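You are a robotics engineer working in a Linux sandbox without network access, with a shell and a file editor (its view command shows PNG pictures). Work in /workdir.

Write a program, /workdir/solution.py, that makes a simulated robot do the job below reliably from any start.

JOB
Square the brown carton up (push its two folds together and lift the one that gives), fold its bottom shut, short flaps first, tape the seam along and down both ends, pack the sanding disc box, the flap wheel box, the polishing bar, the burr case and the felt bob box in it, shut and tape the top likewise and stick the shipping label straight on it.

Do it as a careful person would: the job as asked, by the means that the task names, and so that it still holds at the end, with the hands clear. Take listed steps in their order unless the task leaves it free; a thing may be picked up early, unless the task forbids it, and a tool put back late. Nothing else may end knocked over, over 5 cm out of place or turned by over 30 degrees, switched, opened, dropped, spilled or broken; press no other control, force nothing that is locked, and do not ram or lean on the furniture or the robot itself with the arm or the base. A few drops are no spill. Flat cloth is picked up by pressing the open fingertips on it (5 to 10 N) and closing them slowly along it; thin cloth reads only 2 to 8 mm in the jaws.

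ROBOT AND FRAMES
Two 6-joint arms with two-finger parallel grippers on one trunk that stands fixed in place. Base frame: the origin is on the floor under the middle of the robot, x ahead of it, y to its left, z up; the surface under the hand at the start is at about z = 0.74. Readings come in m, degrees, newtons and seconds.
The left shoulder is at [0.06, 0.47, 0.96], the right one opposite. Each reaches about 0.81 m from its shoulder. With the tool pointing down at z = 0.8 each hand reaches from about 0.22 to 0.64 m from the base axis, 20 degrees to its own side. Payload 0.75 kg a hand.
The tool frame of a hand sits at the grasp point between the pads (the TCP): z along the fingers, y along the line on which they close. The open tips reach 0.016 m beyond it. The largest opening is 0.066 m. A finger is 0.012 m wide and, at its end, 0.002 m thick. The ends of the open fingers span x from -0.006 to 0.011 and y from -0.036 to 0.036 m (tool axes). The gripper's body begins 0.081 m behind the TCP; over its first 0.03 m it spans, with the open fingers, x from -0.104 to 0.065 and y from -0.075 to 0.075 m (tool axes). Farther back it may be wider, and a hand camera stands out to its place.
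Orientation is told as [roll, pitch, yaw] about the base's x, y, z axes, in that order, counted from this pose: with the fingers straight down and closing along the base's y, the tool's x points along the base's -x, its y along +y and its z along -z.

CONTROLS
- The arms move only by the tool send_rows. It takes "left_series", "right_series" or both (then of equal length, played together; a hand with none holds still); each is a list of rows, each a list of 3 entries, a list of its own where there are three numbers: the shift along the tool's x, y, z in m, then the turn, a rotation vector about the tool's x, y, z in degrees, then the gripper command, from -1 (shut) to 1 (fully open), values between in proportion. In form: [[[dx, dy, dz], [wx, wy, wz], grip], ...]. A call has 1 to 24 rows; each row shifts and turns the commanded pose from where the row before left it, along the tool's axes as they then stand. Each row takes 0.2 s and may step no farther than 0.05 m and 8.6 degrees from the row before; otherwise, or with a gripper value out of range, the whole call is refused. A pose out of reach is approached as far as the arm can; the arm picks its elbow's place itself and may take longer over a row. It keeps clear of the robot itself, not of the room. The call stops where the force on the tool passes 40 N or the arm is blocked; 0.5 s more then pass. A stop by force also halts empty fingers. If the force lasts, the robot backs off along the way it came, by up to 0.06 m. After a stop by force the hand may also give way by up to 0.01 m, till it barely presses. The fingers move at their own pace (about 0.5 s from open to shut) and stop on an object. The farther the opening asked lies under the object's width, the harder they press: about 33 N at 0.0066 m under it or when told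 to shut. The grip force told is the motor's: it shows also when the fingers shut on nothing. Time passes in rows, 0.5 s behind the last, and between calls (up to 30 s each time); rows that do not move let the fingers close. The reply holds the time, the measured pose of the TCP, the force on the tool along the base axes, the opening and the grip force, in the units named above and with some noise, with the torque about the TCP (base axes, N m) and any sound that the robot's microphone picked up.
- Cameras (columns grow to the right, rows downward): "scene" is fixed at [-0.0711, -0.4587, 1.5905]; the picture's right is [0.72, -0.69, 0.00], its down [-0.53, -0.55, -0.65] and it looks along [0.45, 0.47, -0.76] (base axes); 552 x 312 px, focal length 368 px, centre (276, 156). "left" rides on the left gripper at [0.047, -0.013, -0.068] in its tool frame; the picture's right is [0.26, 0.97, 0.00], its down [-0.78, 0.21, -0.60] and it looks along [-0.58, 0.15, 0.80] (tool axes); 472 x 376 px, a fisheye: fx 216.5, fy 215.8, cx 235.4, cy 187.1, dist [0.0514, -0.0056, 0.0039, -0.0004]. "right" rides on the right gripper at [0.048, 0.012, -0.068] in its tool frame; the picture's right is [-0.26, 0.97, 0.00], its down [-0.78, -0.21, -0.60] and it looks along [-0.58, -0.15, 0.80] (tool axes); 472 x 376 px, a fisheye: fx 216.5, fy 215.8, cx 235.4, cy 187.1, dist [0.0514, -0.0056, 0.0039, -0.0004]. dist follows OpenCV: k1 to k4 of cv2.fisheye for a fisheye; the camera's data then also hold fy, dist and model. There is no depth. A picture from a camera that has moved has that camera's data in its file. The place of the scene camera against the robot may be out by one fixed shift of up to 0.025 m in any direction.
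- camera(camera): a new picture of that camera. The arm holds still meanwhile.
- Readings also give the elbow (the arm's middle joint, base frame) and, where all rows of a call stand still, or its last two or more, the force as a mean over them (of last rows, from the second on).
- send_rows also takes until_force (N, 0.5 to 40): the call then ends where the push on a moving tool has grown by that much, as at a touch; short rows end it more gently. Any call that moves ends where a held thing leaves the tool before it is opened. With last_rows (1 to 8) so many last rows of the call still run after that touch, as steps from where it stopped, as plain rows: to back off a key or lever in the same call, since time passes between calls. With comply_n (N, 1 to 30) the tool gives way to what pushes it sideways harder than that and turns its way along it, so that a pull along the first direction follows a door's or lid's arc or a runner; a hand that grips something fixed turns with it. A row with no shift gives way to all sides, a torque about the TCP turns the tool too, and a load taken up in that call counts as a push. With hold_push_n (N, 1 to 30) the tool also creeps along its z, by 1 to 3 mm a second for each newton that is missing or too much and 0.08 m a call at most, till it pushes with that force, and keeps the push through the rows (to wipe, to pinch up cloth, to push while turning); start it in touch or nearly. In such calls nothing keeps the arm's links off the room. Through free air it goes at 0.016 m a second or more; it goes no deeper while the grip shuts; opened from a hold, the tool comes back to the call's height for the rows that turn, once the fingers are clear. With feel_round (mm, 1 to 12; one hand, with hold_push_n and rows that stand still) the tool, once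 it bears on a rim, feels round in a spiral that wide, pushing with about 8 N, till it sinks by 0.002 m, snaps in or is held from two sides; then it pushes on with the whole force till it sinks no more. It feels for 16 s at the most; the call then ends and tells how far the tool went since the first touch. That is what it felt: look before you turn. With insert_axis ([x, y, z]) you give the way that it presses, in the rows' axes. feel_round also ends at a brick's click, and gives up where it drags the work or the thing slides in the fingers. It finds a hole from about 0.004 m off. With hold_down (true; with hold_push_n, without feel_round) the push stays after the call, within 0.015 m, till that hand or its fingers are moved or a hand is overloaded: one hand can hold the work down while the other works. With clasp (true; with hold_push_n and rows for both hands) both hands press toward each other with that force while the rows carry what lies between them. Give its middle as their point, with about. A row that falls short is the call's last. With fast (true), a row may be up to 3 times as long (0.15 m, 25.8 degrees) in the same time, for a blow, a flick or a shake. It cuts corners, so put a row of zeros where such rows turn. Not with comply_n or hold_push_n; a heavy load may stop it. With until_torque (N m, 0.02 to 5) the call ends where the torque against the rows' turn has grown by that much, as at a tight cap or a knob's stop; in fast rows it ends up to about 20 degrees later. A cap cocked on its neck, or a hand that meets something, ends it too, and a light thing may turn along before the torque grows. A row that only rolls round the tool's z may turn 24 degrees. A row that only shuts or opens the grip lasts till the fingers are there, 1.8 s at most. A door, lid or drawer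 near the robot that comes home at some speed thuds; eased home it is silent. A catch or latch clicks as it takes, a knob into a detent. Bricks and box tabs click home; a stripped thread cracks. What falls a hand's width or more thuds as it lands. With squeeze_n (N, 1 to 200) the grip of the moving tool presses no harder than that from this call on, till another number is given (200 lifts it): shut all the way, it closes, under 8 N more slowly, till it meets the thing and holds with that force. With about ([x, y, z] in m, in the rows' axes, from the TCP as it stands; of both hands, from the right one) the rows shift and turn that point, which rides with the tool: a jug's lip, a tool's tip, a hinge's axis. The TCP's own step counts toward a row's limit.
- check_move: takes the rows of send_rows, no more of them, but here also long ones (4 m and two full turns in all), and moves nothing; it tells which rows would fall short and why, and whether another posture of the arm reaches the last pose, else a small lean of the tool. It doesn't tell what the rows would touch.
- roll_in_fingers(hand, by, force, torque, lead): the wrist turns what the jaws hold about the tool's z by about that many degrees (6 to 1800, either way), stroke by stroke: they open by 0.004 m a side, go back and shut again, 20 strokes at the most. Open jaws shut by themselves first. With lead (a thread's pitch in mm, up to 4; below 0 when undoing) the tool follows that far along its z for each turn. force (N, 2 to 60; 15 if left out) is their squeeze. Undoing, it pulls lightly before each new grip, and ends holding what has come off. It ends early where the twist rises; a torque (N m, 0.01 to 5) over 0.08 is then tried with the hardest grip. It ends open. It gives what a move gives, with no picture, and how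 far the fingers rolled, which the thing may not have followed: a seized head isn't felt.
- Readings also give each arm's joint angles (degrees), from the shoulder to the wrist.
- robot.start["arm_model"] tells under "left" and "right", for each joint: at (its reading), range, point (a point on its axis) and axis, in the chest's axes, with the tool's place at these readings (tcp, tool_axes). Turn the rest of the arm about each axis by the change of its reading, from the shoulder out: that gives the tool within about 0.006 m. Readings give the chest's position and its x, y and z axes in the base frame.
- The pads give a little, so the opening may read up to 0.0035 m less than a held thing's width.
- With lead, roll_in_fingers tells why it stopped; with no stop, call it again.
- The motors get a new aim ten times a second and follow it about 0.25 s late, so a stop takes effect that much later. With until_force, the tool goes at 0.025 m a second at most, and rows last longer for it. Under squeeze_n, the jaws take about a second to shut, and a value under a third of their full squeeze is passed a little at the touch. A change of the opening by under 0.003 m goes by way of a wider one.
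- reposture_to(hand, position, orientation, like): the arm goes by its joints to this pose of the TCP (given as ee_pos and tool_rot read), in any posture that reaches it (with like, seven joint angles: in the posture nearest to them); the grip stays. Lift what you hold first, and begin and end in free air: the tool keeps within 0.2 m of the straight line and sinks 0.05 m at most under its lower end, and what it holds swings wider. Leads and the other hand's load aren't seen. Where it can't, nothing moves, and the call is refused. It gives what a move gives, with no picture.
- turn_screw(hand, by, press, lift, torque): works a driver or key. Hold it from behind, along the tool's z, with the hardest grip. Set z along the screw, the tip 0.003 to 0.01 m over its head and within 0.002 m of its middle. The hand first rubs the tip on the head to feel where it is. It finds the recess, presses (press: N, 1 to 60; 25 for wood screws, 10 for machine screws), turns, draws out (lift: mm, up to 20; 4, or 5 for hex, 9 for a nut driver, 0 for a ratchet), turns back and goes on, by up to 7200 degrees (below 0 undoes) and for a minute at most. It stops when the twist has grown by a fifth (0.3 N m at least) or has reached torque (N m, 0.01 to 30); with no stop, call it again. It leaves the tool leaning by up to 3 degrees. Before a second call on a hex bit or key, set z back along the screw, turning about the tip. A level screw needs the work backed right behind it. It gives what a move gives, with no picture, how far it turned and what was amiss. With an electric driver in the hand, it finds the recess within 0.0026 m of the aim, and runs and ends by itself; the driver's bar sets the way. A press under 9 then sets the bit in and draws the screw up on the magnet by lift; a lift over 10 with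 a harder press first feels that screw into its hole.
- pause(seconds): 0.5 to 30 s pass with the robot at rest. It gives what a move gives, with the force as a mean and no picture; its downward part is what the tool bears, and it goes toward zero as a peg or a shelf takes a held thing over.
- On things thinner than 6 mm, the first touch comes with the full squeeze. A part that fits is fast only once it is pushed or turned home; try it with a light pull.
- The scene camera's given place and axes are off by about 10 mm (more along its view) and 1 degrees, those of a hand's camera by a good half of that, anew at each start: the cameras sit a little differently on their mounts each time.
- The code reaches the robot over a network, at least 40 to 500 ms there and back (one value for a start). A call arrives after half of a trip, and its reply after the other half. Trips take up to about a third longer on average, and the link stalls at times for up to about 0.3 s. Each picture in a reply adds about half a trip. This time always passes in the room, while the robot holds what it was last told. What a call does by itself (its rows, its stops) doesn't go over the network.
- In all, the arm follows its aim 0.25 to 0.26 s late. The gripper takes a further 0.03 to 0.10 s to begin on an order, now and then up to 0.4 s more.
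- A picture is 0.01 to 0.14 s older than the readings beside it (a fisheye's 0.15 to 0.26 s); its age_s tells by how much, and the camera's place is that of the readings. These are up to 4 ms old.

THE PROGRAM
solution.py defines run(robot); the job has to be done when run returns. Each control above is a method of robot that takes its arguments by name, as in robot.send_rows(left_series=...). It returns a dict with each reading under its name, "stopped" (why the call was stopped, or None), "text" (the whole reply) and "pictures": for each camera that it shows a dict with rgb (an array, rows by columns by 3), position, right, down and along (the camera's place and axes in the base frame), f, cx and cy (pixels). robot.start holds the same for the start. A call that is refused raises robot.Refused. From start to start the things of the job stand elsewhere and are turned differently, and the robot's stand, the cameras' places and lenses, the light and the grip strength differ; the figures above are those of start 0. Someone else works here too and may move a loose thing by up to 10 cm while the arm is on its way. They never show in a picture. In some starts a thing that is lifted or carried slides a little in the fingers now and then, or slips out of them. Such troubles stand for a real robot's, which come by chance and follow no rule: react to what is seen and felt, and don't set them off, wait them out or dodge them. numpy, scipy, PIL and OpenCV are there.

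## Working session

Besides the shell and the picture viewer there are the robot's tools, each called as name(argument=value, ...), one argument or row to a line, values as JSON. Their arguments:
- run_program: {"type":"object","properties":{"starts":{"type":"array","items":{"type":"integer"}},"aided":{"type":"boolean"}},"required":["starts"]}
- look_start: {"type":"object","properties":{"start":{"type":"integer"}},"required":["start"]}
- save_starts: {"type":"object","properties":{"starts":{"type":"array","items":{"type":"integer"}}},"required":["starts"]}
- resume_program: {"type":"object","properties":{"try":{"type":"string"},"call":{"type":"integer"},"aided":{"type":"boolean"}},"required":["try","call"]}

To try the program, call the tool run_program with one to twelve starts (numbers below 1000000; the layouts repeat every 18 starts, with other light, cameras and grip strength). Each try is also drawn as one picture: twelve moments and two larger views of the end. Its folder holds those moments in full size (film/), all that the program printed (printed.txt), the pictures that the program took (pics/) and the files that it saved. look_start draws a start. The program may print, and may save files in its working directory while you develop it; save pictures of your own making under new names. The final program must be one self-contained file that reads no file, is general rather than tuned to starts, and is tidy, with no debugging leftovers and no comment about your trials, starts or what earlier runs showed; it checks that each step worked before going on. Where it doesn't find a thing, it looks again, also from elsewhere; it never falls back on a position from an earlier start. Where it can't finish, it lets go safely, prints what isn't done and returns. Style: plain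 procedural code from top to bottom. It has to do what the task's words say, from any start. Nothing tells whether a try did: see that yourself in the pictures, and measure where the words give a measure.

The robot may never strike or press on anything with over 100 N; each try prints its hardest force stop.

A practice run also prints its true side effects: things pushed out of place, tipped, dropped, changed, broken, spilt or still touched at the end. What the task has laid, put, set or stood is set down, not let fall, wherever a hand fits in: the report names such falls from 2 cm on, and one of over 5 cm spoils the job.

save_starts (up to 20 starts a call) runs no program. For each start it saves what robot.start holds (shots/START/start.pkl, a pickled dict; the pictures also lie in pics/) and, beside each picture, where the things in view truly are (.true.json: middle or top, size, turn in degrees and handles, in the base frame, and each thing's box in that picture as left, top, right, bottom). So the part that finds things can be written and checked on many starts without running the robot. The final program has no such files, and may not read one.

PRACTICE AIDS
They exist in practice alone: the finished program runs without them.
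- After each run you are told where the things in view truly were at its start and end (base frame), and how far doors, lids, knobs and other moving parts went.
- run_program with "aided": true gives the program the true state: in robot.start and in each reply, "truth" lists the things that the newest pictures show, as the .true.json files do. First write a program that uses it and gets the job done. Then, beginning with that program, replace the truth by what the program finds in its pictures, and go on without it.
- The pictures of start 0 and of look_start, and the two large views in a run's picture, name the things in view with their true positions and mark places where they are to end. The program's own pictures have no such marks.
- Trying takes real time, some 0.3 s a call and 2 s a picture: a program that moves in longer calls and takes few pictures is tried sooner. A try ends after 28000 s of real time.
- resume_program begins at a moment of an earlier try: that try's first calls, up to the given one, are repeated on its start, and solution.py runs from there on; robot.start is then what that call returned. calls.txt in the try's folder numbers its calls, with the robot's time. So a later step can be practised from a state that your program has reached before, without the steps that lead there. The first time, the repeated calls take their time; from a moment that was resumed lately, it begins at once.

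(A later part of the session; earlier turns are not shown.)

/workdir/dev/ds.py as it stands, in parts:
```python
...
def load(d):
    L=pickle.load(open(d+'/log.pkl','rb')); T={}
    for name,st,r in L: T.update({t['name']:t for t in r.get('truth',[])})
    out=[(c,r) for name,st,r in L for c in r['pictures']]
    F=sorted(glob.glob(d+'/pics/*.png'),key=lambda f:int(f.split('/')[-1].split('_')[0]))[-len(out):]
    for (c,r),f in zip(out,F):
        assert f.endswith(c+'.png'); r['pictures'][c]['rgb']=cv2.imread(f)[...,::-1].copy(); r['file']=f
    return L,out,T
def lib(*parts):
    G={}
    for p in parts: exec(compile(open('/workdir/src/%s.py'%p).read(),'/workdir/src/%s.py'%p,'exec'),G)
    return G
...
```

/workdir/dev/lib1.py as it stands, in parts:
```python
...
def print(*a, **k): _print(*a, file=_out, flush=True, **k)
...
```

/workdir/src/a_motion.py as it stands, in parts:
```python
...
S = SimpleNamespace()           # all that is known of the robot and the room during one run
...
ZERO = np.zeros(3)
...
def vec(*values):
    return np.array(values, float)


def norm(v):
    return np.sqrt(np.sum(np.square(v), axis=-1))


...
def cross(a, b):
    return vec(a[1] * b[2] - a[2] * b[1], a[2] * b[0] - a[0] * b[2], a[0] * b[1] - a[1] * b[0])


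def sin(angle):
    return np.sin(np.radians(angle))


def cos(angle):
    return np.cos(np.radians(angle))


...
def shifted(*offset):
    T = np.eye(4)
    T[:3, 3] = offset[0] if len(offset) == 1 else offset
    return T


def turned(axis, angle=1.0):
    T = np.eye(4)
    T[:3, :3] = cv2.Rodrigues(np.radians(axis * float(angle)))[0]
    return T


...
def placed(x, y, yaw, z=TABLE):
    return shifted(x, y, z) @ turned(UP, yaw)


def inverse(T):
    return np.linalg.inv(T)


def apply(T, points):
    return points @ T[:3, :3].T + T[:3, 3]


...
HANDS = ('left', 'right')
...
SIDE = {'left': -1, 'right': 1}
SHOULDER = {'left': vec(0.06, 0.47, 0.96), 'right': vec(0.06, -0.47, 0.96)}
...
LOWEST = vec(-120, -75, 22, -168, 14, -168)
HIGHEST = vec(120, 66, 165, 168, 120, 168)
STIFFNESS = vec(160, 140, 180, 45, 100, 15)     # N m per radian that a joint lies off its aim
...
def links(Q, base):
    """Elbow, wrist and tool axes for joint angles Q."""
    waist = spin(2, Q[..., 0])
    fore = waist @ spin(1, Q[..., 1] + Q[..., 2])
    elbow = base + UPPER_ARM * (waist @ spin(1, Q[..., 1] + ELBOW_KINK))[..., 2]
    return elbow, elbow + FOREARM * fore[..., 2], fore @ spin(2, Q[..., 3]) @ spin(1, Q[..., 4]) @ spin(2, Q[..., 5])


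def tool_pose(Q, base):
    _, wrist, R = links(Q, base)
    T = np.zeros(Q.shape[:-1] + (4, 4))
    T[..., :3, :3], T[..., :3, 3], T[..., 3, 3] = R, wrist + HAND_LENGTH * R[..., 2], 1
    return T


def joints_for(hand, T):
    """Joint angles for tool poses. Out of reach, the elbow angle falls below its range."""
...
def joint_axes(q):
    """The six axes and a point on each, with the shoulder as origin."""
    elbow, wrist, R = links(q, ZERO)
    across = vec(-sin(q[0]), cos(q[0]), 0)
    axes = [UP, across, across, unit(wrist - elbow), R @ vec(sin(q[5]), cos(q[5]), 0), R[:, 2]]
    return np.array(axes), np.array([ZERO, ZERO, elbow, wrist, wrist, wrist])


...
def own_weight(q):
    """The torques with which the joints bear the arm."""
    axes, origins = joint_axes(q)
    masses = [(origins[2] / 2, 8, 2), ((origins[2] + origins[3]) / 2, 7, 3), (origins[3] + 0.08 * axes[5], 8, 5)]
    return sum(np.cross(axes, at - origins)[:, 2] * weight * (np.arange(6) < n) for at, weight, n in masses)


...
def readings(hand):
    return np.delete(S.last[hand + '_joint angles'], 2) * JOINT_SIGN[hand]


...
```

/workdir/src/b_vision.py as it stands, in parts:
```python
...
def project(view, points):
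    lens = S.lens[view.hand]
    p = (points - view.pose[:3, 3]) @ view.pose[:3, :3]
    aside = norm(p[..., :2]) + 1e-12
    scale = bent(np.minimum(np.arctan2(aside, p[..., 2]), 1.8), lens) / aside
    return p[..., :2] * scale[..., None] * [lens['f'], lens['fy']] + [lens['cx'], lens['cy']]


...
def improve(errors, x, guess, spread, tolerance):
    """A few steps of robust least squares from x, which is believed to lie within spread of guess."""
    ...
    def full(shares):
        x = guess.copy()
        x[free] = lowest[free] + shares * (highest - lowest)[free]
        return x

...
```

View /workdir/view/a.png

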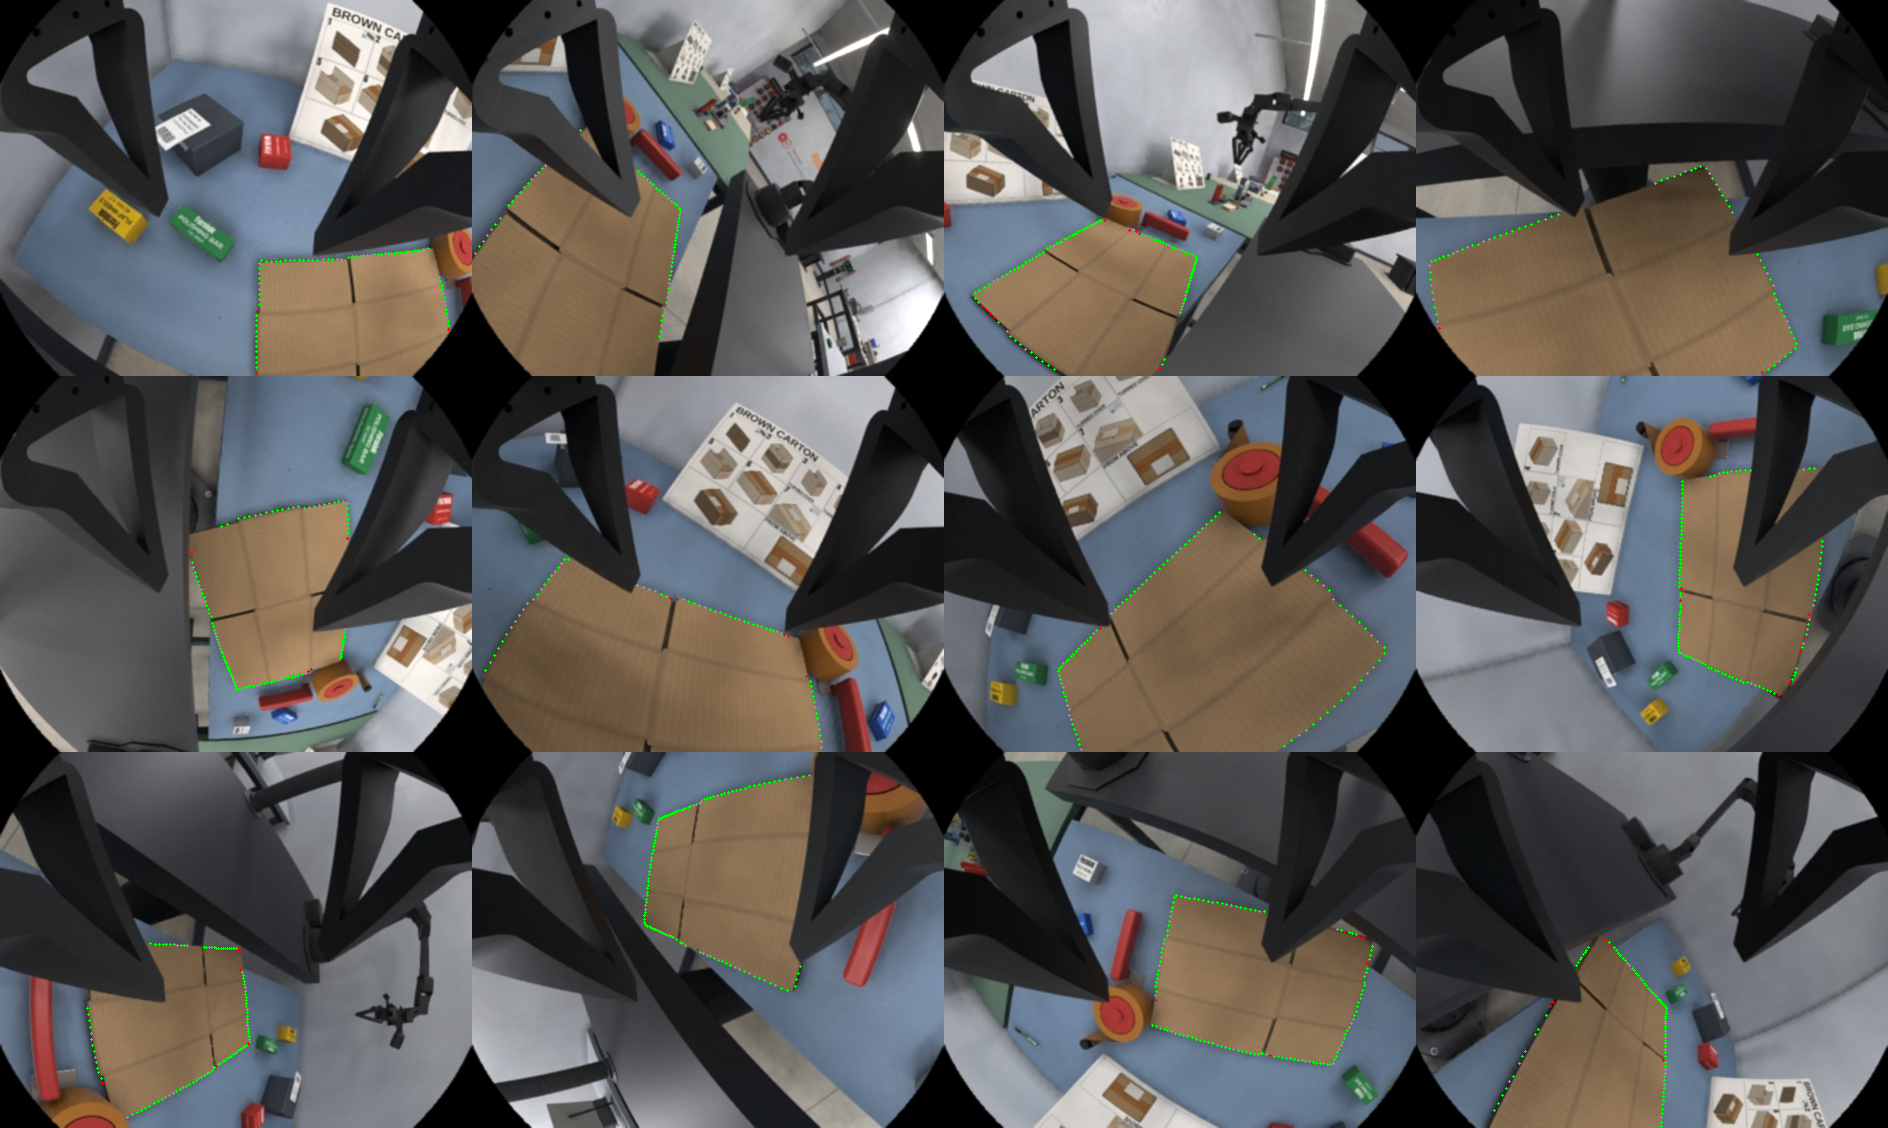

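```bash
cd /workdir/dev && echo "import functools; print=functools.partial(print,flush=True)" >> ds.py && cat > t4.py <<'EOF'
from ds import *
globals().update(lib('a_motion','b_vision'))
D=pickle.load(open('cal.pkl','rb'))
TERMS=dict(off=vec(1,1,1,4,4,4),base=np.full(3,.02),mt=np.full(3,.01),mr=np.full(3,.6),sag=vec(.2,.3,2,2),play=vec(.5,.5,.5),way=np.full(6,.3),gain=np.full(6,.01),posoff=vec(1,1,1,4,4),possag=vec(.2,.3,2,2),baserot=vec(1,1),edge=vec(.5),sc=np.full(12,1.),f=vec(.01))
def fit(d,h,use,ways):
    V=[(v,w) for v,w in zip(d['views'],ways) if v['h']==h and v['a'][0]>.8]; S.lens=d['lens']; S.mount=d['mount']
    sp=np.concatenate([t*(k in use) for k,t in TERMS.items()]); cut=np.cumsum([len(t) for t in TERMS.values()])[:-1]
    for v,w in V:
        v['tau']=own_weight(v['q']); v['t6']=links(v['q'],ZERO)[2][2,1]; v['v']=SimpleNamespace(hand=h)
    def err(x,per=False):
        p=dict(zip(TERMS,np.split(x,cut))); out=[]
        for v,w in V:
            q=v['q']; t=v['tau']; dq=p['off']+np.r_[0,p['sag']*t[1:5],0]+np.r_[0,0,0,p['play']*np.tanh(np.r_[t[3:5],v['t6']*.3]/.05)]+p['way']*w+p['gain']*(q-[50*SIDE[h],0,80,0,80,0])+p['sc'][:6]*sin(q)+p['sc'][6:]*cos(q)
            T=tool_pose(q+dq,SHOULDER[h]+p['base'])
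            if 'posoff' in use: T[:3,3]=tool_pose(q+dq+np.r_[p['posoff'],0]+np.r_[0,p['possag']*t[1:5],0],SHOULDER[h]+p['base'])[:3,3]
            v['v'].pose=T@shifted(p['mt'])@S.mount[h]@turned(p['mr'])
            u=project(v['v'],v['P']); u+=(u-[235,187])*p['f']
            out.append(((u-v['px'])*v['n']).sum(1)+p['edge'])
        return out if per else np.concatenate(out)
    x=0*sp
    for tol in(8,2,.6,.6): x=improve(err,x,0*sp,sp,tol)
    e=err(x); return dict(zip(TERMS,np.split(x,cut))),np.sqrt(np.minimum(e**2,2).mean()),np.sqrt(np.minimum(np.concatenate([v['e'] for v,w in V])**2,2).mean())
W=[]
for s in range(12):
    L=pickle.load(open('../runs/043_start%d/log.pkl'%s,'rb')); W.append([st['way'][c] for n,st,r in L for c in r['pictures'] if c!='scene'][2:])
B=['off','base','mt','mr','edge']
def job(a): return fit(D[a[0]],a[1],B+a[2],W[a[0]])
if __name__=='__main__':
    print([sum(v['a'][0]<.8 for v in d['views']) for d in D])
    from multiprocessing import Pool
    pool=Pool(2)
    for ex in [[],['sag'],['play'],['way'],['gain'],['posoff'],['baserot'],['sc'],['f'],['sag','play','way'],['sag','posoff','possag']]:
        R=pool.map(job,[(s,h,ex) for s in range(0,12,2) for h in HANDS])
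        print(ex,np.array([r[1] for r in R]),np.mean([r[1] for r in R]).round(3))
        if not ex: print('floor',np.array([r[2] for r in R]))
        for k in ex or B: A=np.array([r[0][k] for r in R])*(1000 if k in('base','mt','f','gain') else 1); print('    ',k,A.mean(0),A.std(0))
EOF
time python3 t4.py
```

```text
[np.int64(0), np.int64(0), np.int64(0), np.int64(1), np.int64(0), np.int64(0), np.int64(0), np.int64(0), np.int64(0), np.int64(0), np.int64(1), np.int64(0)]
[] [0.479 0.529 0.454 0.419 0.468 0.446 0.511 0.501 0.401 0.572 0.399 0.414] 0.466
floor [0.384 0.38  0.32  0.285 0.365 0.354 0.305 0.35  0.286 0.284 0.291 0.297]
     off [ 0.013  0.022 -0.068 -0.13   0.747 -0.212] [0.747 0.325 0.278 2.39  1.22  2.185]
     base [ 2.109 -0.615 -0.541] [4.204 1.637 1.573]
     mt [ 1.458 -1.6   -0.625] [5.402 4.089 5.383]
     mr [-0.105  0.004  0.006] [0.305 0.305 0.232]
     edge [-0.028] [0.209]
['sag'] [0.478 0.525 0.445 0.406 0.466 0.436 0.503 0.488 0.388 0.551 0.392 0.407] 0.457
     sag [-0.01   0.004 -0.024 -0.026] [0.017 0.039 0.134 0.079]
['play'] [0.478 0.529 0.448 0.418 0.467 0.443 0.512 0.492 0.391 0.564 0.398 0.399] 0.462
     play [ 0.009  0.005 -0.009] [0.034 0.022 0.033]
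['way'] [0.478 0.524 0.451 0.415 0.463 0.443 0.458 0.47  0.39  0.553 0.386 0.397] 0.452
     way [-0.008 -0.004 -0.016 -0.021 -0.004 -0.013] [0.014 0.015 0.011 0.026 0.014 0.034]
['gain'] [0.477 0.52  0.433 0.382 0.464 0.435 0.506 0.48  0.385 0.544 0.391 0.403] 0.452
     gain [-1.284 -0.696 -1.124 -0.044  0.235  0.115] [1.351 1.752 1.236 0.685 0.7   0.438]
['posoff'] [0.475 0.526 0.451 0.384 0.459 0.433 0.512 0.496 0.385 0.548 0.391 0.404] 0.455
     posoff [-0.026  0.045 -0.01  -0.087 -0.055] [0.15  0.148 0.145 0.217 0.171]
['baserot'] [0.479 0.529 0.454 0.419 0.468 0.446 0.511 0.501 0.401 0.572 0.399 0.414] 0.466
     baserot [0. 0.] [0. 0.]
['sc'] [0.476 0.515 0.422 0.376 0.454 0.429 0.478 0.476 0.381 0.527 0.38  0.396] 0.443
     sc [-0.045 -0.068 -0.017 -0.001 -0.017  0.005  0.024 -0.012  0.103  0.033  0.006 -0.003] [0.23  0.116 0.079 0.073 0.244 0.045 0.187 0.202 0.106 0.046 0.15  0.044]
['f'] [0.479 0.527 0.453 0.419 0.465 0.438 0.512 0.499 0.401 0.563 0.397 0.406] 0.463
     f [-1.419] [2.755]
['sag', 'play', 'way'] [0.476 0.517 0.441 0.399 0.459 0.433 0.443 0.46  0.375 0.536 0.38  0.367] 0.441
     sag [-0.008  0.005 -0.023 -0.055] [0.016 0.044 0.231 0.086]
     play [ 0.009  0.013 -0.006] [0.045 0.016 0.025]
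     way [-0.008 -0.009 -0.016 -0.02  -0.002 -0.014] [0.011 0.018 0.017 0.029 0.016 0.034]
['sag', 'posoff', 'possag'] [0.471 0.507 0.434 0.342 0.451 0.416 0.494 0.477 0.373 0.513 0.383 0.398] 0.438
     sag [-0.033  0.02   0.019  0.003] [0.035 0.056 0.197 0.104]
     posoff [-0.021  0.06   0.069 -0.073 -0.023] [0.168 0.314 0.195 0.179 0.2  ]
     possag [ 0.037 -0.044 -0.273 -0.179] [0.036 0.089 0.442 0.229]
real	0m35.587s
user	1m6.264s
sys	0m0.533s
```

```bash
cd /workdir/dev && cat > t5.py <<'EOF'
from ds import *
globals().update(lib('a_motion','b_vision'))
np.set_printoptions(precision=2)
D=pickle.load(open('cal.pkl','rb'))
def fit(d,base,pick=None):
    V=[v for i,v in enumerate(d['views']) if v['a'][0]>.8 and (pick is None or i in pick)]; S.lens=d['lens']; S.mount=d['mount']
    one=np.r_[1,.5,.5,3,3,3,[base]*3,[.007]*3,[.5]*3]; sp=np.r_[one,one,.05,.05,10,.3]
    def err(x,per=False):
        E=dict(left=x[:15],right=x[15:30]); T=placed(*(d['g']+x[30:33]),0)@inverse(placed(*d['g'],0))
        o=[((project(SimpleNamespace(hand=v['h'],pose=eye(v['h'],v['q'],E[v['h']])),apply(T,v['P']))-v['px'])*v['n']).sum(1)+x[33] for v in V]
        return o if per else np.concatenate(o)
    x=0*sp
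    for tol in(8,2,.6,.6): x=improve(err,x,0*sp,sp,tol)
    return x,np.sqrt(np.minimum(err(x)**2,2).mean()),V,err(x,True)
if __name__=='__main__':
  A=[]
  for d in D:
    for b in(0,.02):
        x,e,V,E=fit(d,b); k=np.r_[[1]*6,[1000]*6,[1]*3]
        print('%.3f'%e,(x[:15]*k)[:12].round(1),(x[15:30]*k)[:12].round(1),x[30:]*[1e3,1e3,1,1])
    for v,e in zip(V,E):
        P=apply(inverse(placed(*d['g'])),v['P']); c=apply(inverse(placed(*d['g'])),v['pose'][:3,3])
        for p,w,r in zip(P,v['which'],e):
            ax=0 if abs(p[0])>.18 else 1
            A.append((w,ax,np.sign(p[ax]),c[ax]*np.sign(p[ax])>abs(p[ax]),r-x[33]))
  A=np.array(A)
  for k in np.unique(A[:,:4],axis=0):
    m=(A[:,:4]==k).all(1)
    if m.sum()>300: print(k,m.sum(),np.percentile(A[m,4],[16,50,84]))
EOF
python3 t5.py
```

```text
0.515 [-1.   0.4 -0.2  2.4  0.9 -1.6  0.   0.   0.  -9.7 -2.4  4.5] [-0.1 -0.   0.3 -0.   1.   4.4  0.   0.   0.   0.4 -3.2  7.4] [-5.44 -0.25 -0.33  0.02]
0.505 [-0.5  0.7 -0.3  2.4  0.8 -1.6 -3.3 -0.   2.3 -9.6 -2.4  5.1] [ 0.4 -0.   0.3 -0.   0.9  4.4  4.1 -0.5 -0.1  0.4 -3.2  7.6] [-4.98  2.34  0.1   0.03]
0.491 [-0.1  0.6 -0.6 -2.7 -3.5 -0.7  0.   0.   0.   0.8  0.6 -4.6] [ 0.3  0.3 -0.1 -3.6  0.5 -3.   0.   0.   0.   2.5 -7.2 -6. ] [ 5.59 -9.48 -1.   -0.38]
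0.480 [-0.2  0.6 -0.6 -2.7 -3.5 -0.7 -0.2  1.3 -0.3  0.8  0.6 -4.6] [ 0.3 -0.1 -0.  -3.7  0.5 -3.  -0.7  0.3 -4.   2.6 -7.2 -6.4] [ 5.06 -9.   -1.05 -0.31]
0.469 [-0.6  0.3 -0.2  2.4  0.2  1.8  0.   0.   0.   5.3 -1.1 -0.6] [ 2.4  0.4 -0.2 -6.1 -1.4 -0.2  0.   0.   0.   7.4 -2.3 -8.3] [ 0.96  1.87  0.33 -0.31]
0.438 [-1.2  0.3 -0.2  2.5  0.2  1.9  5.8 -2.5 -1.4  5.1 -1.1 -1.8] [ 1.4  0.3 -0.1 -6.1 -1.4 -0.3 -6.4  3.2 -1.4  7.6 -2.2 -9.7] [ 1.83 -3.86 -0.42 -0.37]
0.557 [ 2.8 -0.3  0.2 -6.7  0.8  0.1  0.   0.   0.  -5.2  2.   3.3] [ 0.2 -0.1  0.1  0.2 -0.9 -3.3  0.   0.   0.  -6.1  1.4 10.1] [-0.11  0.9   0.5  -0.16]
0.515 [ 1.3 -0.   0.  -6.7  0.7 -0.  10.1  2.5  3.6 -4.7  2.3  4.7] [ -0.9  -0.3   0.2   0.2  -0.9  -3.2 -10.2  -2.   -0.5  -5.8   1.5  10.8] [-1.6  -5.08 -0.69  0.04]
0.467 [ 0.2 -0.1 -0.1 -2.2 -0.3 -1.2  0.   0.   0.  -1.  -4.  -2.8] [-0.7 -0.3  0.3  0.5  1.4 -2.1  0.   0.   0.   4.8  2.3 -3.7] [-0.44 -1.77 -0.4  -0.03]
0.460 [ 0.4  0.1 -0.2 -2.2 -0.3 -1.3 -1.5  0.7  1.4 -1.1 -4.2 -2.5] [-0.4 -0.4  0.3  0.5  1.4 -2.1  1.5 -0.8 -0.5  4.7  2.4 -3.5] [-0.74 -0.86 -0.24  0.02]
0.568 [-0.6  0.5 -0.9  2.1  1.2 -2.8  0.   0.   0.   6.3 -2.  -1.9] [  0.4   0.2   0.   -0.8  -1.2  -3.2   0.    0.    0.    4.5  -1.3 -10.7] [1.53 0.95 0.04 0.49]
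0.558 [-0.5  0.3 -0.8  2.1  1.2 -2.8 -0.9 -1.4 -2.   6.3 -2.  -2.8] [  0.4   0.3   0.   -0.9  -1.1  -3.3   0.6   1.1   0.7   4.5  -1.1 -11.1] [1.57 1.26 0.15 0.37]
0.526 [-0.1  0.2 -0.4  0.2  0.4 -3.8  0.   0.   0.   5.3 -5.9 -0.8] [-0.3 -0.1 -0.2  0.9  0.4 -0.4  0.   0.   0.   0.5 -9.6  7.4] [0.45 1.55 0.2  0.14]
0.509 [ 0.1 -0.  -0.4  0.2  0.4 -3.7 -1.5 -1.2 -2.   5.1 -6.  -1.4] [-0.2 -0.3 -0.1  0.9  0.5 -0.5  1.3  0.8 -2.3  0.5 -9.8  6.7] [0.33 1.87 0.35 0.02]
0.521 [-1.2  0.3 -0.2  2.4 -0.9  1.4  0.   0.   0.  -4.   1.3 -1.2] [-0.3 -0.1  0.4  0.1  0.3 -3.7  0.   0.   0.  -8.8 -8.6  4.1] [-1.24  0.1  -0.2   0.12]
0.512 [-0.5  0.5 -0.2  2.4 -0.9  1.4 -5.5 -0.9  1.4 -4.   1.2 -1.3] [ 0.3  0.1  0.4  0.1  0.2 -3.7  5.5  0.2  1.8 -8.8 -8.6  4.1] [-0.81  2.69  0.49  0.14]
0.509 [-0.9  0.2 -0.1  1.8  0.5 -0.4  0.   0.   0.  -2.2  1.6 -5.6] [-0.8  0.1 -0.7  1.9  3.4 -2.2  0.   0.   0.   9.9  6.8 -6.3] [-4.46  0.3  -0.14 -0.15]
0.504 [-0.2  0.1 -0.   1.9  0.5 -0.4 -5.6  0.  -1.1 -2.3  1.8 -5.6] [-0.  -0.2 -0.5  1.9  3.4 -2.2  6.  -0.7 -2.1  9.7  6.8 -6.6] [-4.43  4.8   0.54 -0.1 ]
0.554 [ 0.   0.1 -0.1 -0.8 -1.  -2.   0.   0.   0.   8.  -4.  -8.5] [ -0.1   0.2  -0.3  -0.7   0.5   2.4   0.    0.    0.  -10.8   0.1   1.5] [ 2.58 -2.4  -0.06  0.1 ]
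0.544 [ 0.   0.1 -0.1 -0.9 -1.  -2.  -0.8  0.1 -0.2  7.9 -4.  -8.5] [ -0.1  -0.1  -0.2  -0.7   0.5   2.5   0.2   0.4  -3.1 -10.8   0.    1.1] [ 1.94 -2.07 -0.03  0.05]
0.415 [ 0.1 -0.1  0.1 -2.4 -0.2  2.6  0.   0.   0.  -5.5 -1.6  5.1] [-0.2 -0.1  0.3 -1.1  2.5  0.5  0.   0.   0.   2.6  0.3 -1.1] [-4.43 -2.6  -0.57  0.12]
0.406 [ 0.2  0.2 -0.  -2.4 -0.2  2.6 -0.1  0.3  1.7 -5.6 -1.6  5.2] [-0.2 -0.3  0.4 -1.1  2.5  0.5  0.8  0.  -1.4  2.6  0.4 -1.2] [-4.1  -2.16 -0.54  0.13]
0.431 [-0.5  0.2 -0.2  2.   0.5  2.8  0.   0.   0.   3.9 -0.1 -2.7] [ 0.5  0.3 -0.7 -0.7 -0.  -1.6  0.   0.   0.  -0.3 -4.2  2.5] [0.95 2.78 0.27 0.06]
0.410 [-0.4  0.2 -0.2  2.   0.6  2.9 -0.2 -1.6 -0.9  3.9 -0.4 -3.1] [ 0.4  0.  -0.6 -0.7  0.1 -1.7 -0.6  1.3 -2.7 -0.2 -4.4  1.9] [ 1.09  2.34  0.27 -0.05]
[0. 0. 1. 1.] 965 [-0.95 -0.43 -0.09]
[1. 0. 1. 1.] 721 [-0.3   0.36  0.9 ]
[ 1.  1. -1.  1.] 1383 [-0.13  0.57  1.32]
[2. 0. 1. 1.] 684 [-0.17  0.3   0.81]
[ 3.  0. -1.  0.] 3871 [-0.45 -0.04  0.33]
[ 4.  0. -1.  0.] 2898 [-0.42  0.02  0.48]
[ 4.  1. -1.  0.] 1907 [-0.02  0.45  0.89]
[ 5.  0. -1.  0.] 3552 [-0.32 -0.01  0.35]
[5. 1. 1. 0.] 6972 [0.02 0.38 0.73]
[6. 0. 1. 0.] 4060 [-0.5   0.    0.43]
[7. 0. 1. 0.] 2619 [-0.23  0.12  0.54]
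[ 7.  1. -1.  0.] 5607 [-0.59 -0.26  0.1 ]
[ 7.  1. -1.  1.] 1954 [-0.49 -0.17  0.14]
[8. 0. 1. 0.] 2777 [-0.26  0.06  0.46]
[8. 1. 1. 0.] 11810 [-0.54 -0.21  0.17]
[ 9.  0. -1.  1.] 702 [-0.55 -0.06  0.53]
[10.  0. -1.  1.] 465 [-0.01  0.48  1.1 ]
[10.  1. -1.  0.] 1620 [-0.25  0.11  0.62]
[10.  1. -1.  1.] 4409 [-0.08  0.27  0.69]
[11.  0. -1.  1.] 538 [0.11 0.64 1.43]
[11.  1.  1.  0.] 985 [-0.56 -0.09  0.18]
[11.  1.  1.  1.] 353 [-0.42 -0.03  0.33]
```

```bash
cd /workdir/dev && cat > t6.py <<'EOF'
from t5 import *
rng=np.random.default_rng(0); TEST={}
for h in HANDS:
    Q=rng.uniform(LOWEST,HIGHEST,(200000,6)); T=tool_pose(Q,SHOULDER[h]); p=T[:,:3,3]
    TEST[h]=Q[(abs(p[:,0]-.43)<.2)&(abs(p[:,1]+.15*SIDE[h])<.3)&(abs(p[:,2]-.85)<.1)&(T[:,2,2]<-.4)][:100]
def tips(d,x):
    T=inverse(placed(*(d['g']+x[30:33]),0)); return np.concatenate([apply(T,tool_pose(TEST[h]+x[i:i+6],SHOULDER[h]+x[i+6:i+9])[:,:3,3]) for h,i in zip(HANDS,(0,15))])
def job(d):
    ref=tips(d,fit(d,.005)[0]); out=[]
    for n in(3,5,7,10):
        pick=[0,1]
        for h in HANDS:
            I=[i for i,v in enumerate(d['views']) if v['h']==h]
            for k in range(n): pick.append(max(I,key=lambda i:min(norm((d['views'][i]['q']-d['views'][j]['q'])*[2,2,1,1,1,.6]) for j in pick if j in I)))
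        e=tips(d,fit(d,.005,pick)[0])-ref; out+=[np.sqrt((e**2).sum(1).mean())*1e3,np.abs(e[:,2]).max()*1e3]
    return out
from multiprocessing import Pool
print(np.array(Pool(2).map(job,D)))
EOF
python3 t6.py
cat > t7.py <<'EOF'
from ds import *
globals().update(lib('a_motion','b_vision'))
np.set_printoptions(precision=2)
rows=[]
for s in range(12):
    L=pickle.load(open('../runs/043_start%d/log.pkl'%s,'rb'))
    for (n,st,r),(n2,_,r2) in zip(L,L[1:]):
        if n=='send_rows' and n2=='camera':
            h=list(r2['pictures'])[0]
            if h=='scene': continue
            S.last=r; q=readings(h); rows.append((s*2+(h=='right'),q,st['aim'][h]-q,st['way'][h],st['q'][h]-q,own_weight(q)))
I,Q,E,W,R,TAU=[np.array(a) for a in zip(*rows)]
print('now',R.std(0))
for j in range(6):
    one=np.eye(24)[I]
    for name,A in (('glob',np.c_[W[:,j],W[:,j]*abs(TAU[:,j]),TAU[:,j],one]),('per',np.c_[W[:,j]*abs(TAU[:,j]),TAU[:,j],one*W[:,j,None],one]),('per2',np.c_[W[:,j]*abs(TAU[:,j]),W[:,j]*0,one*TAU[:,j,None],one*W[:,j,None],one])):
        x=np.linalg.lstsq(A,E[:,j],rcond=None)[0]; print(j,name,'%.3f'%(E[:,j]-A@x).std(),x[:3].round(3).tolist() if name=='glob' else (x[:2].round(3).tolist(),x[2:26].mean().round(3),x[2:26].std().round(3)),x[-24:].mean().round(2),x[-24:].std().round(2))
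print(TAU.mean(0),TAU.std(0))
EOF
python3 t7.py
```

```text
[[2.98 3.92 2.15 2.95 1.43 1.94 1.01 1.51]
 [3.13 3.25 1.94 2.82 1.18 1.32 0.97 1.46]
 [1.91 2.97 1.04 1.2  1.03 1.12 0.72 0.75]
 [2.63 2.78 1.68 1.6  0.86 1.19 0.53 0.84]
 [1.56 2.47 0.9  2.32 0.65 1.34 0.38 0.68]
 [3.29 5.59 1.17 1.83 0.95 1.51 0.76 1.39]
 [4.01 5.47 1.8  2.69 0.7  0.77 0.6  0.85]
 [1.18 2.12 0.87 0.98 0.88 1.02 0.6  1.12]
 [3.49 2.21 2.07 2.58 0.92 0.88 0.91 0.64]
 [1.44 1.98 1.08 1.72 0.63 0.51 0.69 0.66]
 [1.8  1.37 1.22 1.66 0.7  1.03 0.37 0.57]
 [1.51 1.44 0.77 0.53 0.71 0.88 0.5  0.61]]
now [0.28 0.4  0.51 0.59 0.4  0.62]
0 glob 0.223 [0.142, 0.0, -0.0] 0.05 0.08
0 per 0.218 ([0.0, -0.0], np.float64(0.143), np.float64(0.045)) 0.05 0.08
0 per2 0.218 ([0.0, 0.0], np.float64(-0.0), np.float64(0.0)) 0.05 0.08
1 glob 0.282 [0.597, 0.073, 0.181] 0.57 0.23
1 per 0.270 ([0.073, 0.183], np.float64(0.597), np.float64(0.082)) 0.58 0.23
1 per2 0.261 ([0.072, 0.0], np.float64(0.184), np.float64(0.05)) 0.6 0.33
2 glob 0.423 [0.601, -0.078, -0.059] -0.23 0.12
2 per 0.414 ([-0.055, -0.049], np.float64(0.529), np.float64(0.085)) -0.2 0.12
2 per2 0.408 ([-0.039, 0.0], np.float64(-0.059), np.float64(0.226)) -0.23 0.66
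3 glob 0.489 [0.139, 0.089, -0.766] -0.14 0.29
3 per 0.479 ([0.11, -0.756], np.float64(0.133), np.float64(0.101)) -0.14 0.29
3 per2 0.459 ([0.158, -0.0], np.float64(-0.76), np.float64(0.591)) -0.13 0.31
4 glob 0.347 [0.197, -0.026, -0.187] -0.17 0.12
4 per 0.342 ([-0.046, -0.185], np.float64(0.203), np.float64(0.058)) -0.17 0.12
4 per2 0.324 ([-0.034, 0.0], np.float64(-0.17), np.float64(0.412)) -0.18 0.1
5 glob 0.525 [0.233, -0.0, 0.0] 0.07 0.16
5 per 0.516 ([0.0, -0.0], np.float64(0.232), np.float64(0.097)) 0.07 0.15
5 per2 0.516 ([0.0, 0.0], np.float64(0.0), np.float64(0.0)) 0.07 0.15
[ 0.   -5.04 -3.14  0.02  0.1   0.  ] [0.   1.73 0.42 0.27 0.27 0.  ]
```

```bash
cd /workdir/dev && cat > t7.py <<'EOF'
from ds import *
globals().update(lib('a_motion','b_vision'))
np.set_printoptions(precision=2)
rows=[]; S.base=SHOULDER; Q0=[];J0=[];R0=[]
def jac(h,aim,c):
    T=tool_pose(aim,SHOULDER[h]); return np.array([joints_for(h,shifted(c+d[:3]*1e-3)@turned(d[3:])@shifted(-c)@T)-aim for d in np.eye(6)*.1]).T*10
for s in range(12):
    L=pickle.load(open('../runs/043_start%d/log.pkl'%s,'rb')); st0=pickle.load(open('../shots/%d/start.pkl'%s,'rb'))
    for h in HANDS: S.last=st0; Q0.append(readings(h)); J0.append(jac(h,Q0[-1],vec(*st0[h+'_ee_pos']))); R0.append(st0[h+'_tool_rot'])
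    for (n,st,r),(n2,_,r2) in zip(L,L[1:]):
        if n=='send_rows' and n2=='camera':
            h=list(r2['pictures'])[0]
            if h=='scene': continue
            S.last=r; q=readings(h); rows.append((s*2+(h=='right'),q,st['aim'][h]-q,st['way'][h],jac(h,st['aim'][h],vec(*st0[h+'_ee_pos'])),own_weight(q)))
I,Q,E,W,J,TAU=[np.array(a) for a in zip(*rows)]
def feats(q,w):
    e,wr,R=links(q,ZERO); ax,o=joint_axes(q); f=[np.diag(w)]
    tq=lambda p,n:(np.cross(ax,p-o)[:,2]*(np.arange(6)<n))
    G=[tq(e,2),tq(wr,3),tq(wr+.1*R[:,2],6),tq(wr+.1*R[:,0],6)-tq(wr,6)]
    f.append(np.degrees(np.array(G)/STIFFNESS).T); f.append(np.diag(w*abs(own_weight(q)))[:,1:3]); f.append(np.eye(6)[:,1:3]); f.append(np.diag(own_weight(q))[:,2:4])
    return np.hstack(f)
A=np.vstack([np.hstack([feats(q,w),-np.kron(np.eye(24)[i],j)]) for i,q,w,j in zip(I,Q,W,J)]); b=E.ravel(); wt=np.ones(len(b))
for k in range(4): x=np.linalg.lstsq(A*wt[:,None],b*wt,rcond=None)[0]; r=b-A@x; wt=1/np.sqrt(1+(r/.2)**2)
print(r.reshape(-1,6).std(0),np.median(abs(r.reshape(-1,6)),0)*1.48); print(x[:16]); G=x[16:].reshape(24,6)
for i in range(24): print(G[i],R0[i],J0[i]@G[i],feats(Q0[i],np.zeros(6))@x[:16],(r.reshape(-1,6)*W)[I==i].mean(0)[:3])
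EOF
python3 t7.py
```

```text
[0.19 0.24 0.33 0.33 0.27 0.38] [0.15 0.19 0.25 0.24 0.25 0.31]
[ 0.15  0.41  0.43  0.17  0.21  0.2   3.8   1.44  3.01 -0.28  0.11 -0.01 -0.29 -0.26 -0.1   0.22]
[-0.5  -0.13  5.68 -0.66 -0.88  0.02] [0.4, 0.5, -0.1] [-0.08 -0.8  -0.2   0.01 -0.1  -0.1 ] [ 0.   -0.97 -0.35  0.02 -0.01 -0.  ] [ 0.04 -0.05 -0.07]
[ 0.8  -0.2  11.7   1.2  -1.03 -0.12] [-0.6, 0.5, 0.0] [-0.05 -1.08 -0.53 -0.11  0.03  0.07] [ 0.   -1.45 -0.35 -0.03 -0.01  0.  ] [ 0.02 -0.03 -0.05]
[ 0.06 -0.37  7.59 -0.71 -0.83  0.06] [0.4, 0.3, -0.1] [-0.03 -0.89 -0.33 -0.02  0.13 -0.09] [ 0.   -1.12 -0.35  0.02 -0.01 -0.  ] [0.03 0.05 0.06]
[ 0.57  0.49 13.77  1.29 -1.14  0.05] [-0.6, 0.4, 0.1] [ 0.06 -1.27 -0.42 -0.23 -0.01 -0.01] [ 0.   -1.61 -0.35 -0.03 -0.01  0.  ] [ 0.    0.07 -0.02]
[ 0.07 -0.16  7.77 -0.72 -1.16  0.11] [0.2, 0.4, 0.0] [ 0.03 -1.01 -0.2  -0.09 -0.15 -0.07] [ 0.   -1.13 -0.35  0.02 -0.01 -0.  ] [ 0.04  0.02 -0.01]
[ 0.06 -0.28 10.36  1.12 -0.91 -0.03] [-0.4, 0.5, 0.1] [ 0.09 -1.06 -0.33 -0.26 -0.03  0.1 ] [ 0.   -1.41 -0.35 -0.03 -0.01  0.  ] [ 0.03  0.03 -0.06]
[-0.3   0.37  5.65 -0.6  -0.96 -0.  ] [0.4, 0.5, -0.1] [-0.06 -0.83 -0.09  0.13 -0.2  -0.05] [ 0.   -1.05 -0.35  0.02 -0.01 -0.  ] [ 0.01 -0.06  0.05]
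[ 1.08  0.42 11.4   1.19 -0.89 -0.12] [-0.7, 0.4, 0.0] [-0.07 -1.04 -0.51 -0.01  0.07  0.05] [ 0.   -1.46 -0.35 -0.03 -0.01  0.  ] [-0.   -0.03  0.  ]
[ 0.67 -0.21  8.8  -0.79 -1.07  0.25] [0.4, 0.6, 0.0] [ 0.1  -0.95 -0.41 -0.17  0.04 -0.12] [ 0.   -1.21 -0.35  0.02 -0.01 -0.  ] [-0.03 -0.04 -0.04]
[-0.52 -1.3  11.2   1.23 -0.8  -0.11] [-0.7, 0.3, 0.1] [ 0.03 -1.11 -0.37 -0.13  0.02  0.11] [ 0.   -1.48 -0.35 -0.03 -0.01  0.  ] [-0.04  0.19  0.04]
[-0.21 -0.24  3.57 -0.08 -0.73  0.04] [0.1, 0.4, -0.1] [-0.08 -0.61 -0.12  0.03 -0.01 -0.13] [ 0.   -0.78 -0.35  0.01 -0.01 -0.  ] [-0.06  0.05  0.11]
[ 0.2  -1.01  4.9   0.03 -0.96 -0.16] [0.1, 0.5, -0.2] [-0.19 -0.71 -0.14  0.03 -0.1  -0.03] [ 0.   -0.98 -0.35  0.   -0.01 -0.  ] [ 0.07 -0.16  0.03]
[ 0.24 -0.52  6.59 -0.39 -1.1  -0.03] [0.3, 0.6, -0.1] [-0.06 -0.71 -0.44 -0.02 -0.02 -0.03] [ 0.   -1.01 -0.35  0.01 -0.01 -0.  ] [ 0.06 -0.14 -0.06]
[-0.5  -0.9  12.35  1.34 -0.7  -0.08] [-0.6, 0.3, 0.0] [ 0.   -1.06 -0.64  0.    0.18  0.08] [ 0.   -1.52 -0.35 -0.03 -0.01  0.  ] [-0.    0.01 -0.08]
[-0.86  0.21  7.07 -0.86 -0.73  0.02] [0.4, 0.4, -0.1] [-0.08 -0.92 -0.15  0.01 -0.06 -0.1 ] [ 0.   -1.16 -0.35  0.03 -0.01 -0.  ] [-0.02  0.04 -0.02]
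[ 1.6   0.19 10.52  1.12 -0.99 -0.07] [-0.6, 0.4, 0.0] [-0.1  -0.95 -0.6  -0.1   0.06 -0.03] [ 0.   -1.35 -0.35 -0.03 -0.01  0.  ] [-0.03  0.02  0.03]
[ 0.67  0.37  7.41 -0.8  -0.91  0.16] [0.5, 0.5, -0.1] [ 0.1  -0.95 -0.13 -0.   -0.13 -0.06] [ 0.   -1.22 -0.35  0.02 -0.01 -0.  ] [-0.02  0.08  0.06]
[-0.04 -0.08  7.66  0.98 -0.5  -0.13] [-0.6, 0.3, 0.0] [-0.03 -0.69 -0.46  0.05  0.05  0.11] [ 0.   -1.31 -0.35 -0.03 -0.01  0.  ] [-0.   -0.03  0.06]
[ 1.58  0.02  3.96 -0.19 -0.86 -0.01] [0.1, 0.5, 0.0] [ 0.09 -0.38 -0.44 -0.02 -0.06  0.1 ] [ 0.   -0.71 -0.35  0.01 -0.01 -0.  ] [-0.03  0.02  0.09]
[-0.71 -0.84 13.02  1.4  -0.62 -0.03] [-0.8, 0.4, 0.0] [ 0.01 -1.08 -0.62  0.05  0.17  0.06] [ 0.   -1.66 -0.34 -0.03 -0.    0.  ] [-0.06  0.03  0.17]
[-0.    0.14  7.27 -0.79 -1.01  0.06] [0.4, 0.4, -0.1] [ 0.   -0.81 -0.4   0.03 -0.08 -0.05] [ 0.   -1.08 -0.35  0.02 -0.01 -0.  ] [-0.03 -0.02 -0.08]
[-0.42 -0.62 12.11  1.26 -0.86 -0.08] [-0.6, 0.3, 0.1] [ 0.08 -1.08 -0.54 -0.19  0.1   0.12] [ 0.   -1.52 -0.35 -0.03 -0.01  0.  ] [ 0.06  0.1  -0.04]
[ 0.27  0.09  9.22 -0.31 -1.21  0.1 ] [0.3, 0.6, 0.0] [-0.01 -1.05 -0.27  0.07  0.08 -0.12] [ 0.   -1.29 -0.35  0.01 -0.01 -0.  ] [ 0.09 -0.02 -0.03]
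[ 0.93 -1.08 11.16  1.14 -0.79 -0.19] [-0.7, 0.4, 0.0] [-0.18 -1.15 -0.28  0.03  0.03  0.02] [ 0.   -1.48 -0.35 -0.03 -0.01  0.  ] [0.01 0.06 0.06]
```

```bash
cd /workdir/dev && cat >> t7.py <<'EOF'
D=pickle.load(open('cal.pkl','rb')); dq=[]
for s in range(12):
    V=D[s]['views']; V=V[:1]+V[2:]; dq+=[v['q']-q for v,q in zip(V,Q[I//2==s])]
dq=np.array(dq); print(dq.std(0),(dq*W).mean(0))
r=r.reshape(-1,6)
for i in (4,5): print(np.c_[r[I==i],Q[I==i].round(),np.diff(Q[I==i],axis=0,prepend=0).round()][:14])
EOF
python3 t7.py | tail -29
```

```text
[0.15 0.15 0.24 0.26 0.17 0.28] [0.02 0.01 0.02 0.03 0.01 0.02]
[[  -0.11    0.17   -0.25    0.23   -0.28    0.1   -39.      5.     95.      0.     80.    -39.    -39.      5.     95.      0.     80.    -39.  ]
 [  -0.1     0.08   -0.17    0.38   -0.14   -0.05  -73.      1.     95.     28.     83.    -74.    -34.     -4.      1.     28.      3.    -35.  ]
 [  -0.04    0.08   -0.33    0.08   -0.11   -0.21  -41.      2.    102.    -10.     39.   -112.     32.      0.      7.    -38.    -44.    -38.  ]
 [   0.31    0.21   -0.51   -0.12   -0.01    0.24  -58.     23.     98.     36.     26.   -142.    -16.     22.     -4.     46.    -13.    -30.  ]
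 [  -0.03   -0.05   -0.09   -0.1    -0.02   -0.22  -53.     -6.    153.    152.     26.   -108.      5.    -29.     54.    116.      1.     34.  ]
 [   0.14   -0.19    0.23   -0.02   -0.27    0.02  -70.      5.    100.      8.     53.     -2.    -17.     11.    -53.   -144.     26.    106.  ]
 [   0.42   -0.21   -0.05   -0.25   -0.05    0.25  -60.     -4.    127.    -30.     21.     15.      9.     -9.     28.    -38.    -31.     17.  ]
 [   0.19    0.22   -0.16   -0.42   -0.19    0.4   -41.     18.    105.    -37.     29.     16.     19.     22.    -22.     -7.      8.      1.  ]
 [   0.01    0.06   -0.16    0.03   -0.17    0.15  -28.      9.    113.    -34.     54.      1.     12.     -9.      8.      4.     24.    -15.  ]
 [  -0.34   -0.33    0.02   -0.05   -0.22   -0.3   -29.    -17.    133.    -56.     36.     20.     -0.    -26.     20.    -22.    -17.     19.  ]
 [  -0.45   -0.34   -0.05   -0.03   -0.2    -0.54  -33.    -16.    144.    -67.     45.     49.     -5.      1.     12.    -11.      8.     29.  ]
 [   0.06   -0.27    0.     -0.07    0.27   -0.22  -36.      7.    115.    -41.     26.     75.     -3.     24.    -30.     26.    -18.     26.  ]
 [   0.12    0.01   -0.16   -0.12    0.23   -0.06  -44.     36.     68.    -13.     65.     94.     -9.     29.    -47.     28.     39.     19.  ]
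 [  -0.1    -0.34    0.43    0.07   -0.09   -0.31  -60.     55.     31.     25.     92.     63.    -16.     18.    -36.     38.     27.    -31.  ]]
[[  -0.09    0.27   -0.32    0.     -0.16   -0.3    47.    -11.    129.     33.     37.     48.     47.    -11.    129.     33.     37.     48.  ]
 [  -0.08    0.52   -0.76   -0.5     0.33    0.31   30.     16.     91.     54.     50.     52.    -17.     27.    -38.     21.     14.      5.  ]
 [   0.03    0.19    0.02    0.6    -0.19   -0.73   52.     -1.    117.     76.     32.     63.     21.    -16.     26.     23.    -18.     10.  ]
 [  -0.61   -0.2     0.36   -0.28    0.45    0.08   31.      5.    126.     99.     26.     60.    -20.      6.      9.     23.     -6.     -3.  ]
 [  -0.08    0.16   -0.28   -0.69    0.04    0.58   40.     24.    107.    121.     32.     43.      8.     19.    -19.     22.      6.    -17.  ]
 [   0.07    0.13   -0.06   -0.29    0.13    0.14   15.     36.     95.     86.     76.    120.    -24.     12.    -12.    -36.     44.     78.  ]
 [   0.3     0.02   -0.1    -0.32   -0.24    0.25   31.     16.     89.     58.     37.    133.     16.    -19.     -6.    -28.    -38.     13.  ]
 [   0.11    0.17   -0.02   -0.22    0.28   -0.14   29.    -10.    139.    107.     24.    156.     -2.    -27.     50.     49.    -14.     23.  ]
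 [   0.06   -0.12    0.29   -0.07   -0.21    0.22   64.     32.     62.    -12.     66.     60.     34.     43.    -77.   -119.     42.    -96.  ]
 [   0.04    0.01   -0.17   -0.22    0.21    0.11   77.      4.    100.    -30.     74.     50.     13.    -29.     38.    -19.      8.    -10.  ]
 [   0.02   -0.08   -0.11    0.24   -0.18   -0.26   78.     16.    131.    -95.     68.     24.      2.     12.     31.    -64.     -5.    -25.  ]
 [   0.2    -0.39    0.33    0.01    0.2     0.1    76.      0.    126.    -37.     47.    -23.     -2.    -15.     -5.     57.    -22.    -47.  ]
 [   0.07    0.13    0.     -0.55    0.02    1.     74.     -4.    133.    -72.     30.    -84.     -2.     -4.      7.    -34.    -17.    -62.  ]
 [  -0.04   -0.04    0.17    0.07    0.04    0.08   72.     21.    112.    -88.     28.   -125.     -2.     25.    -22.    -17.     -1.    -40.  ]]
```

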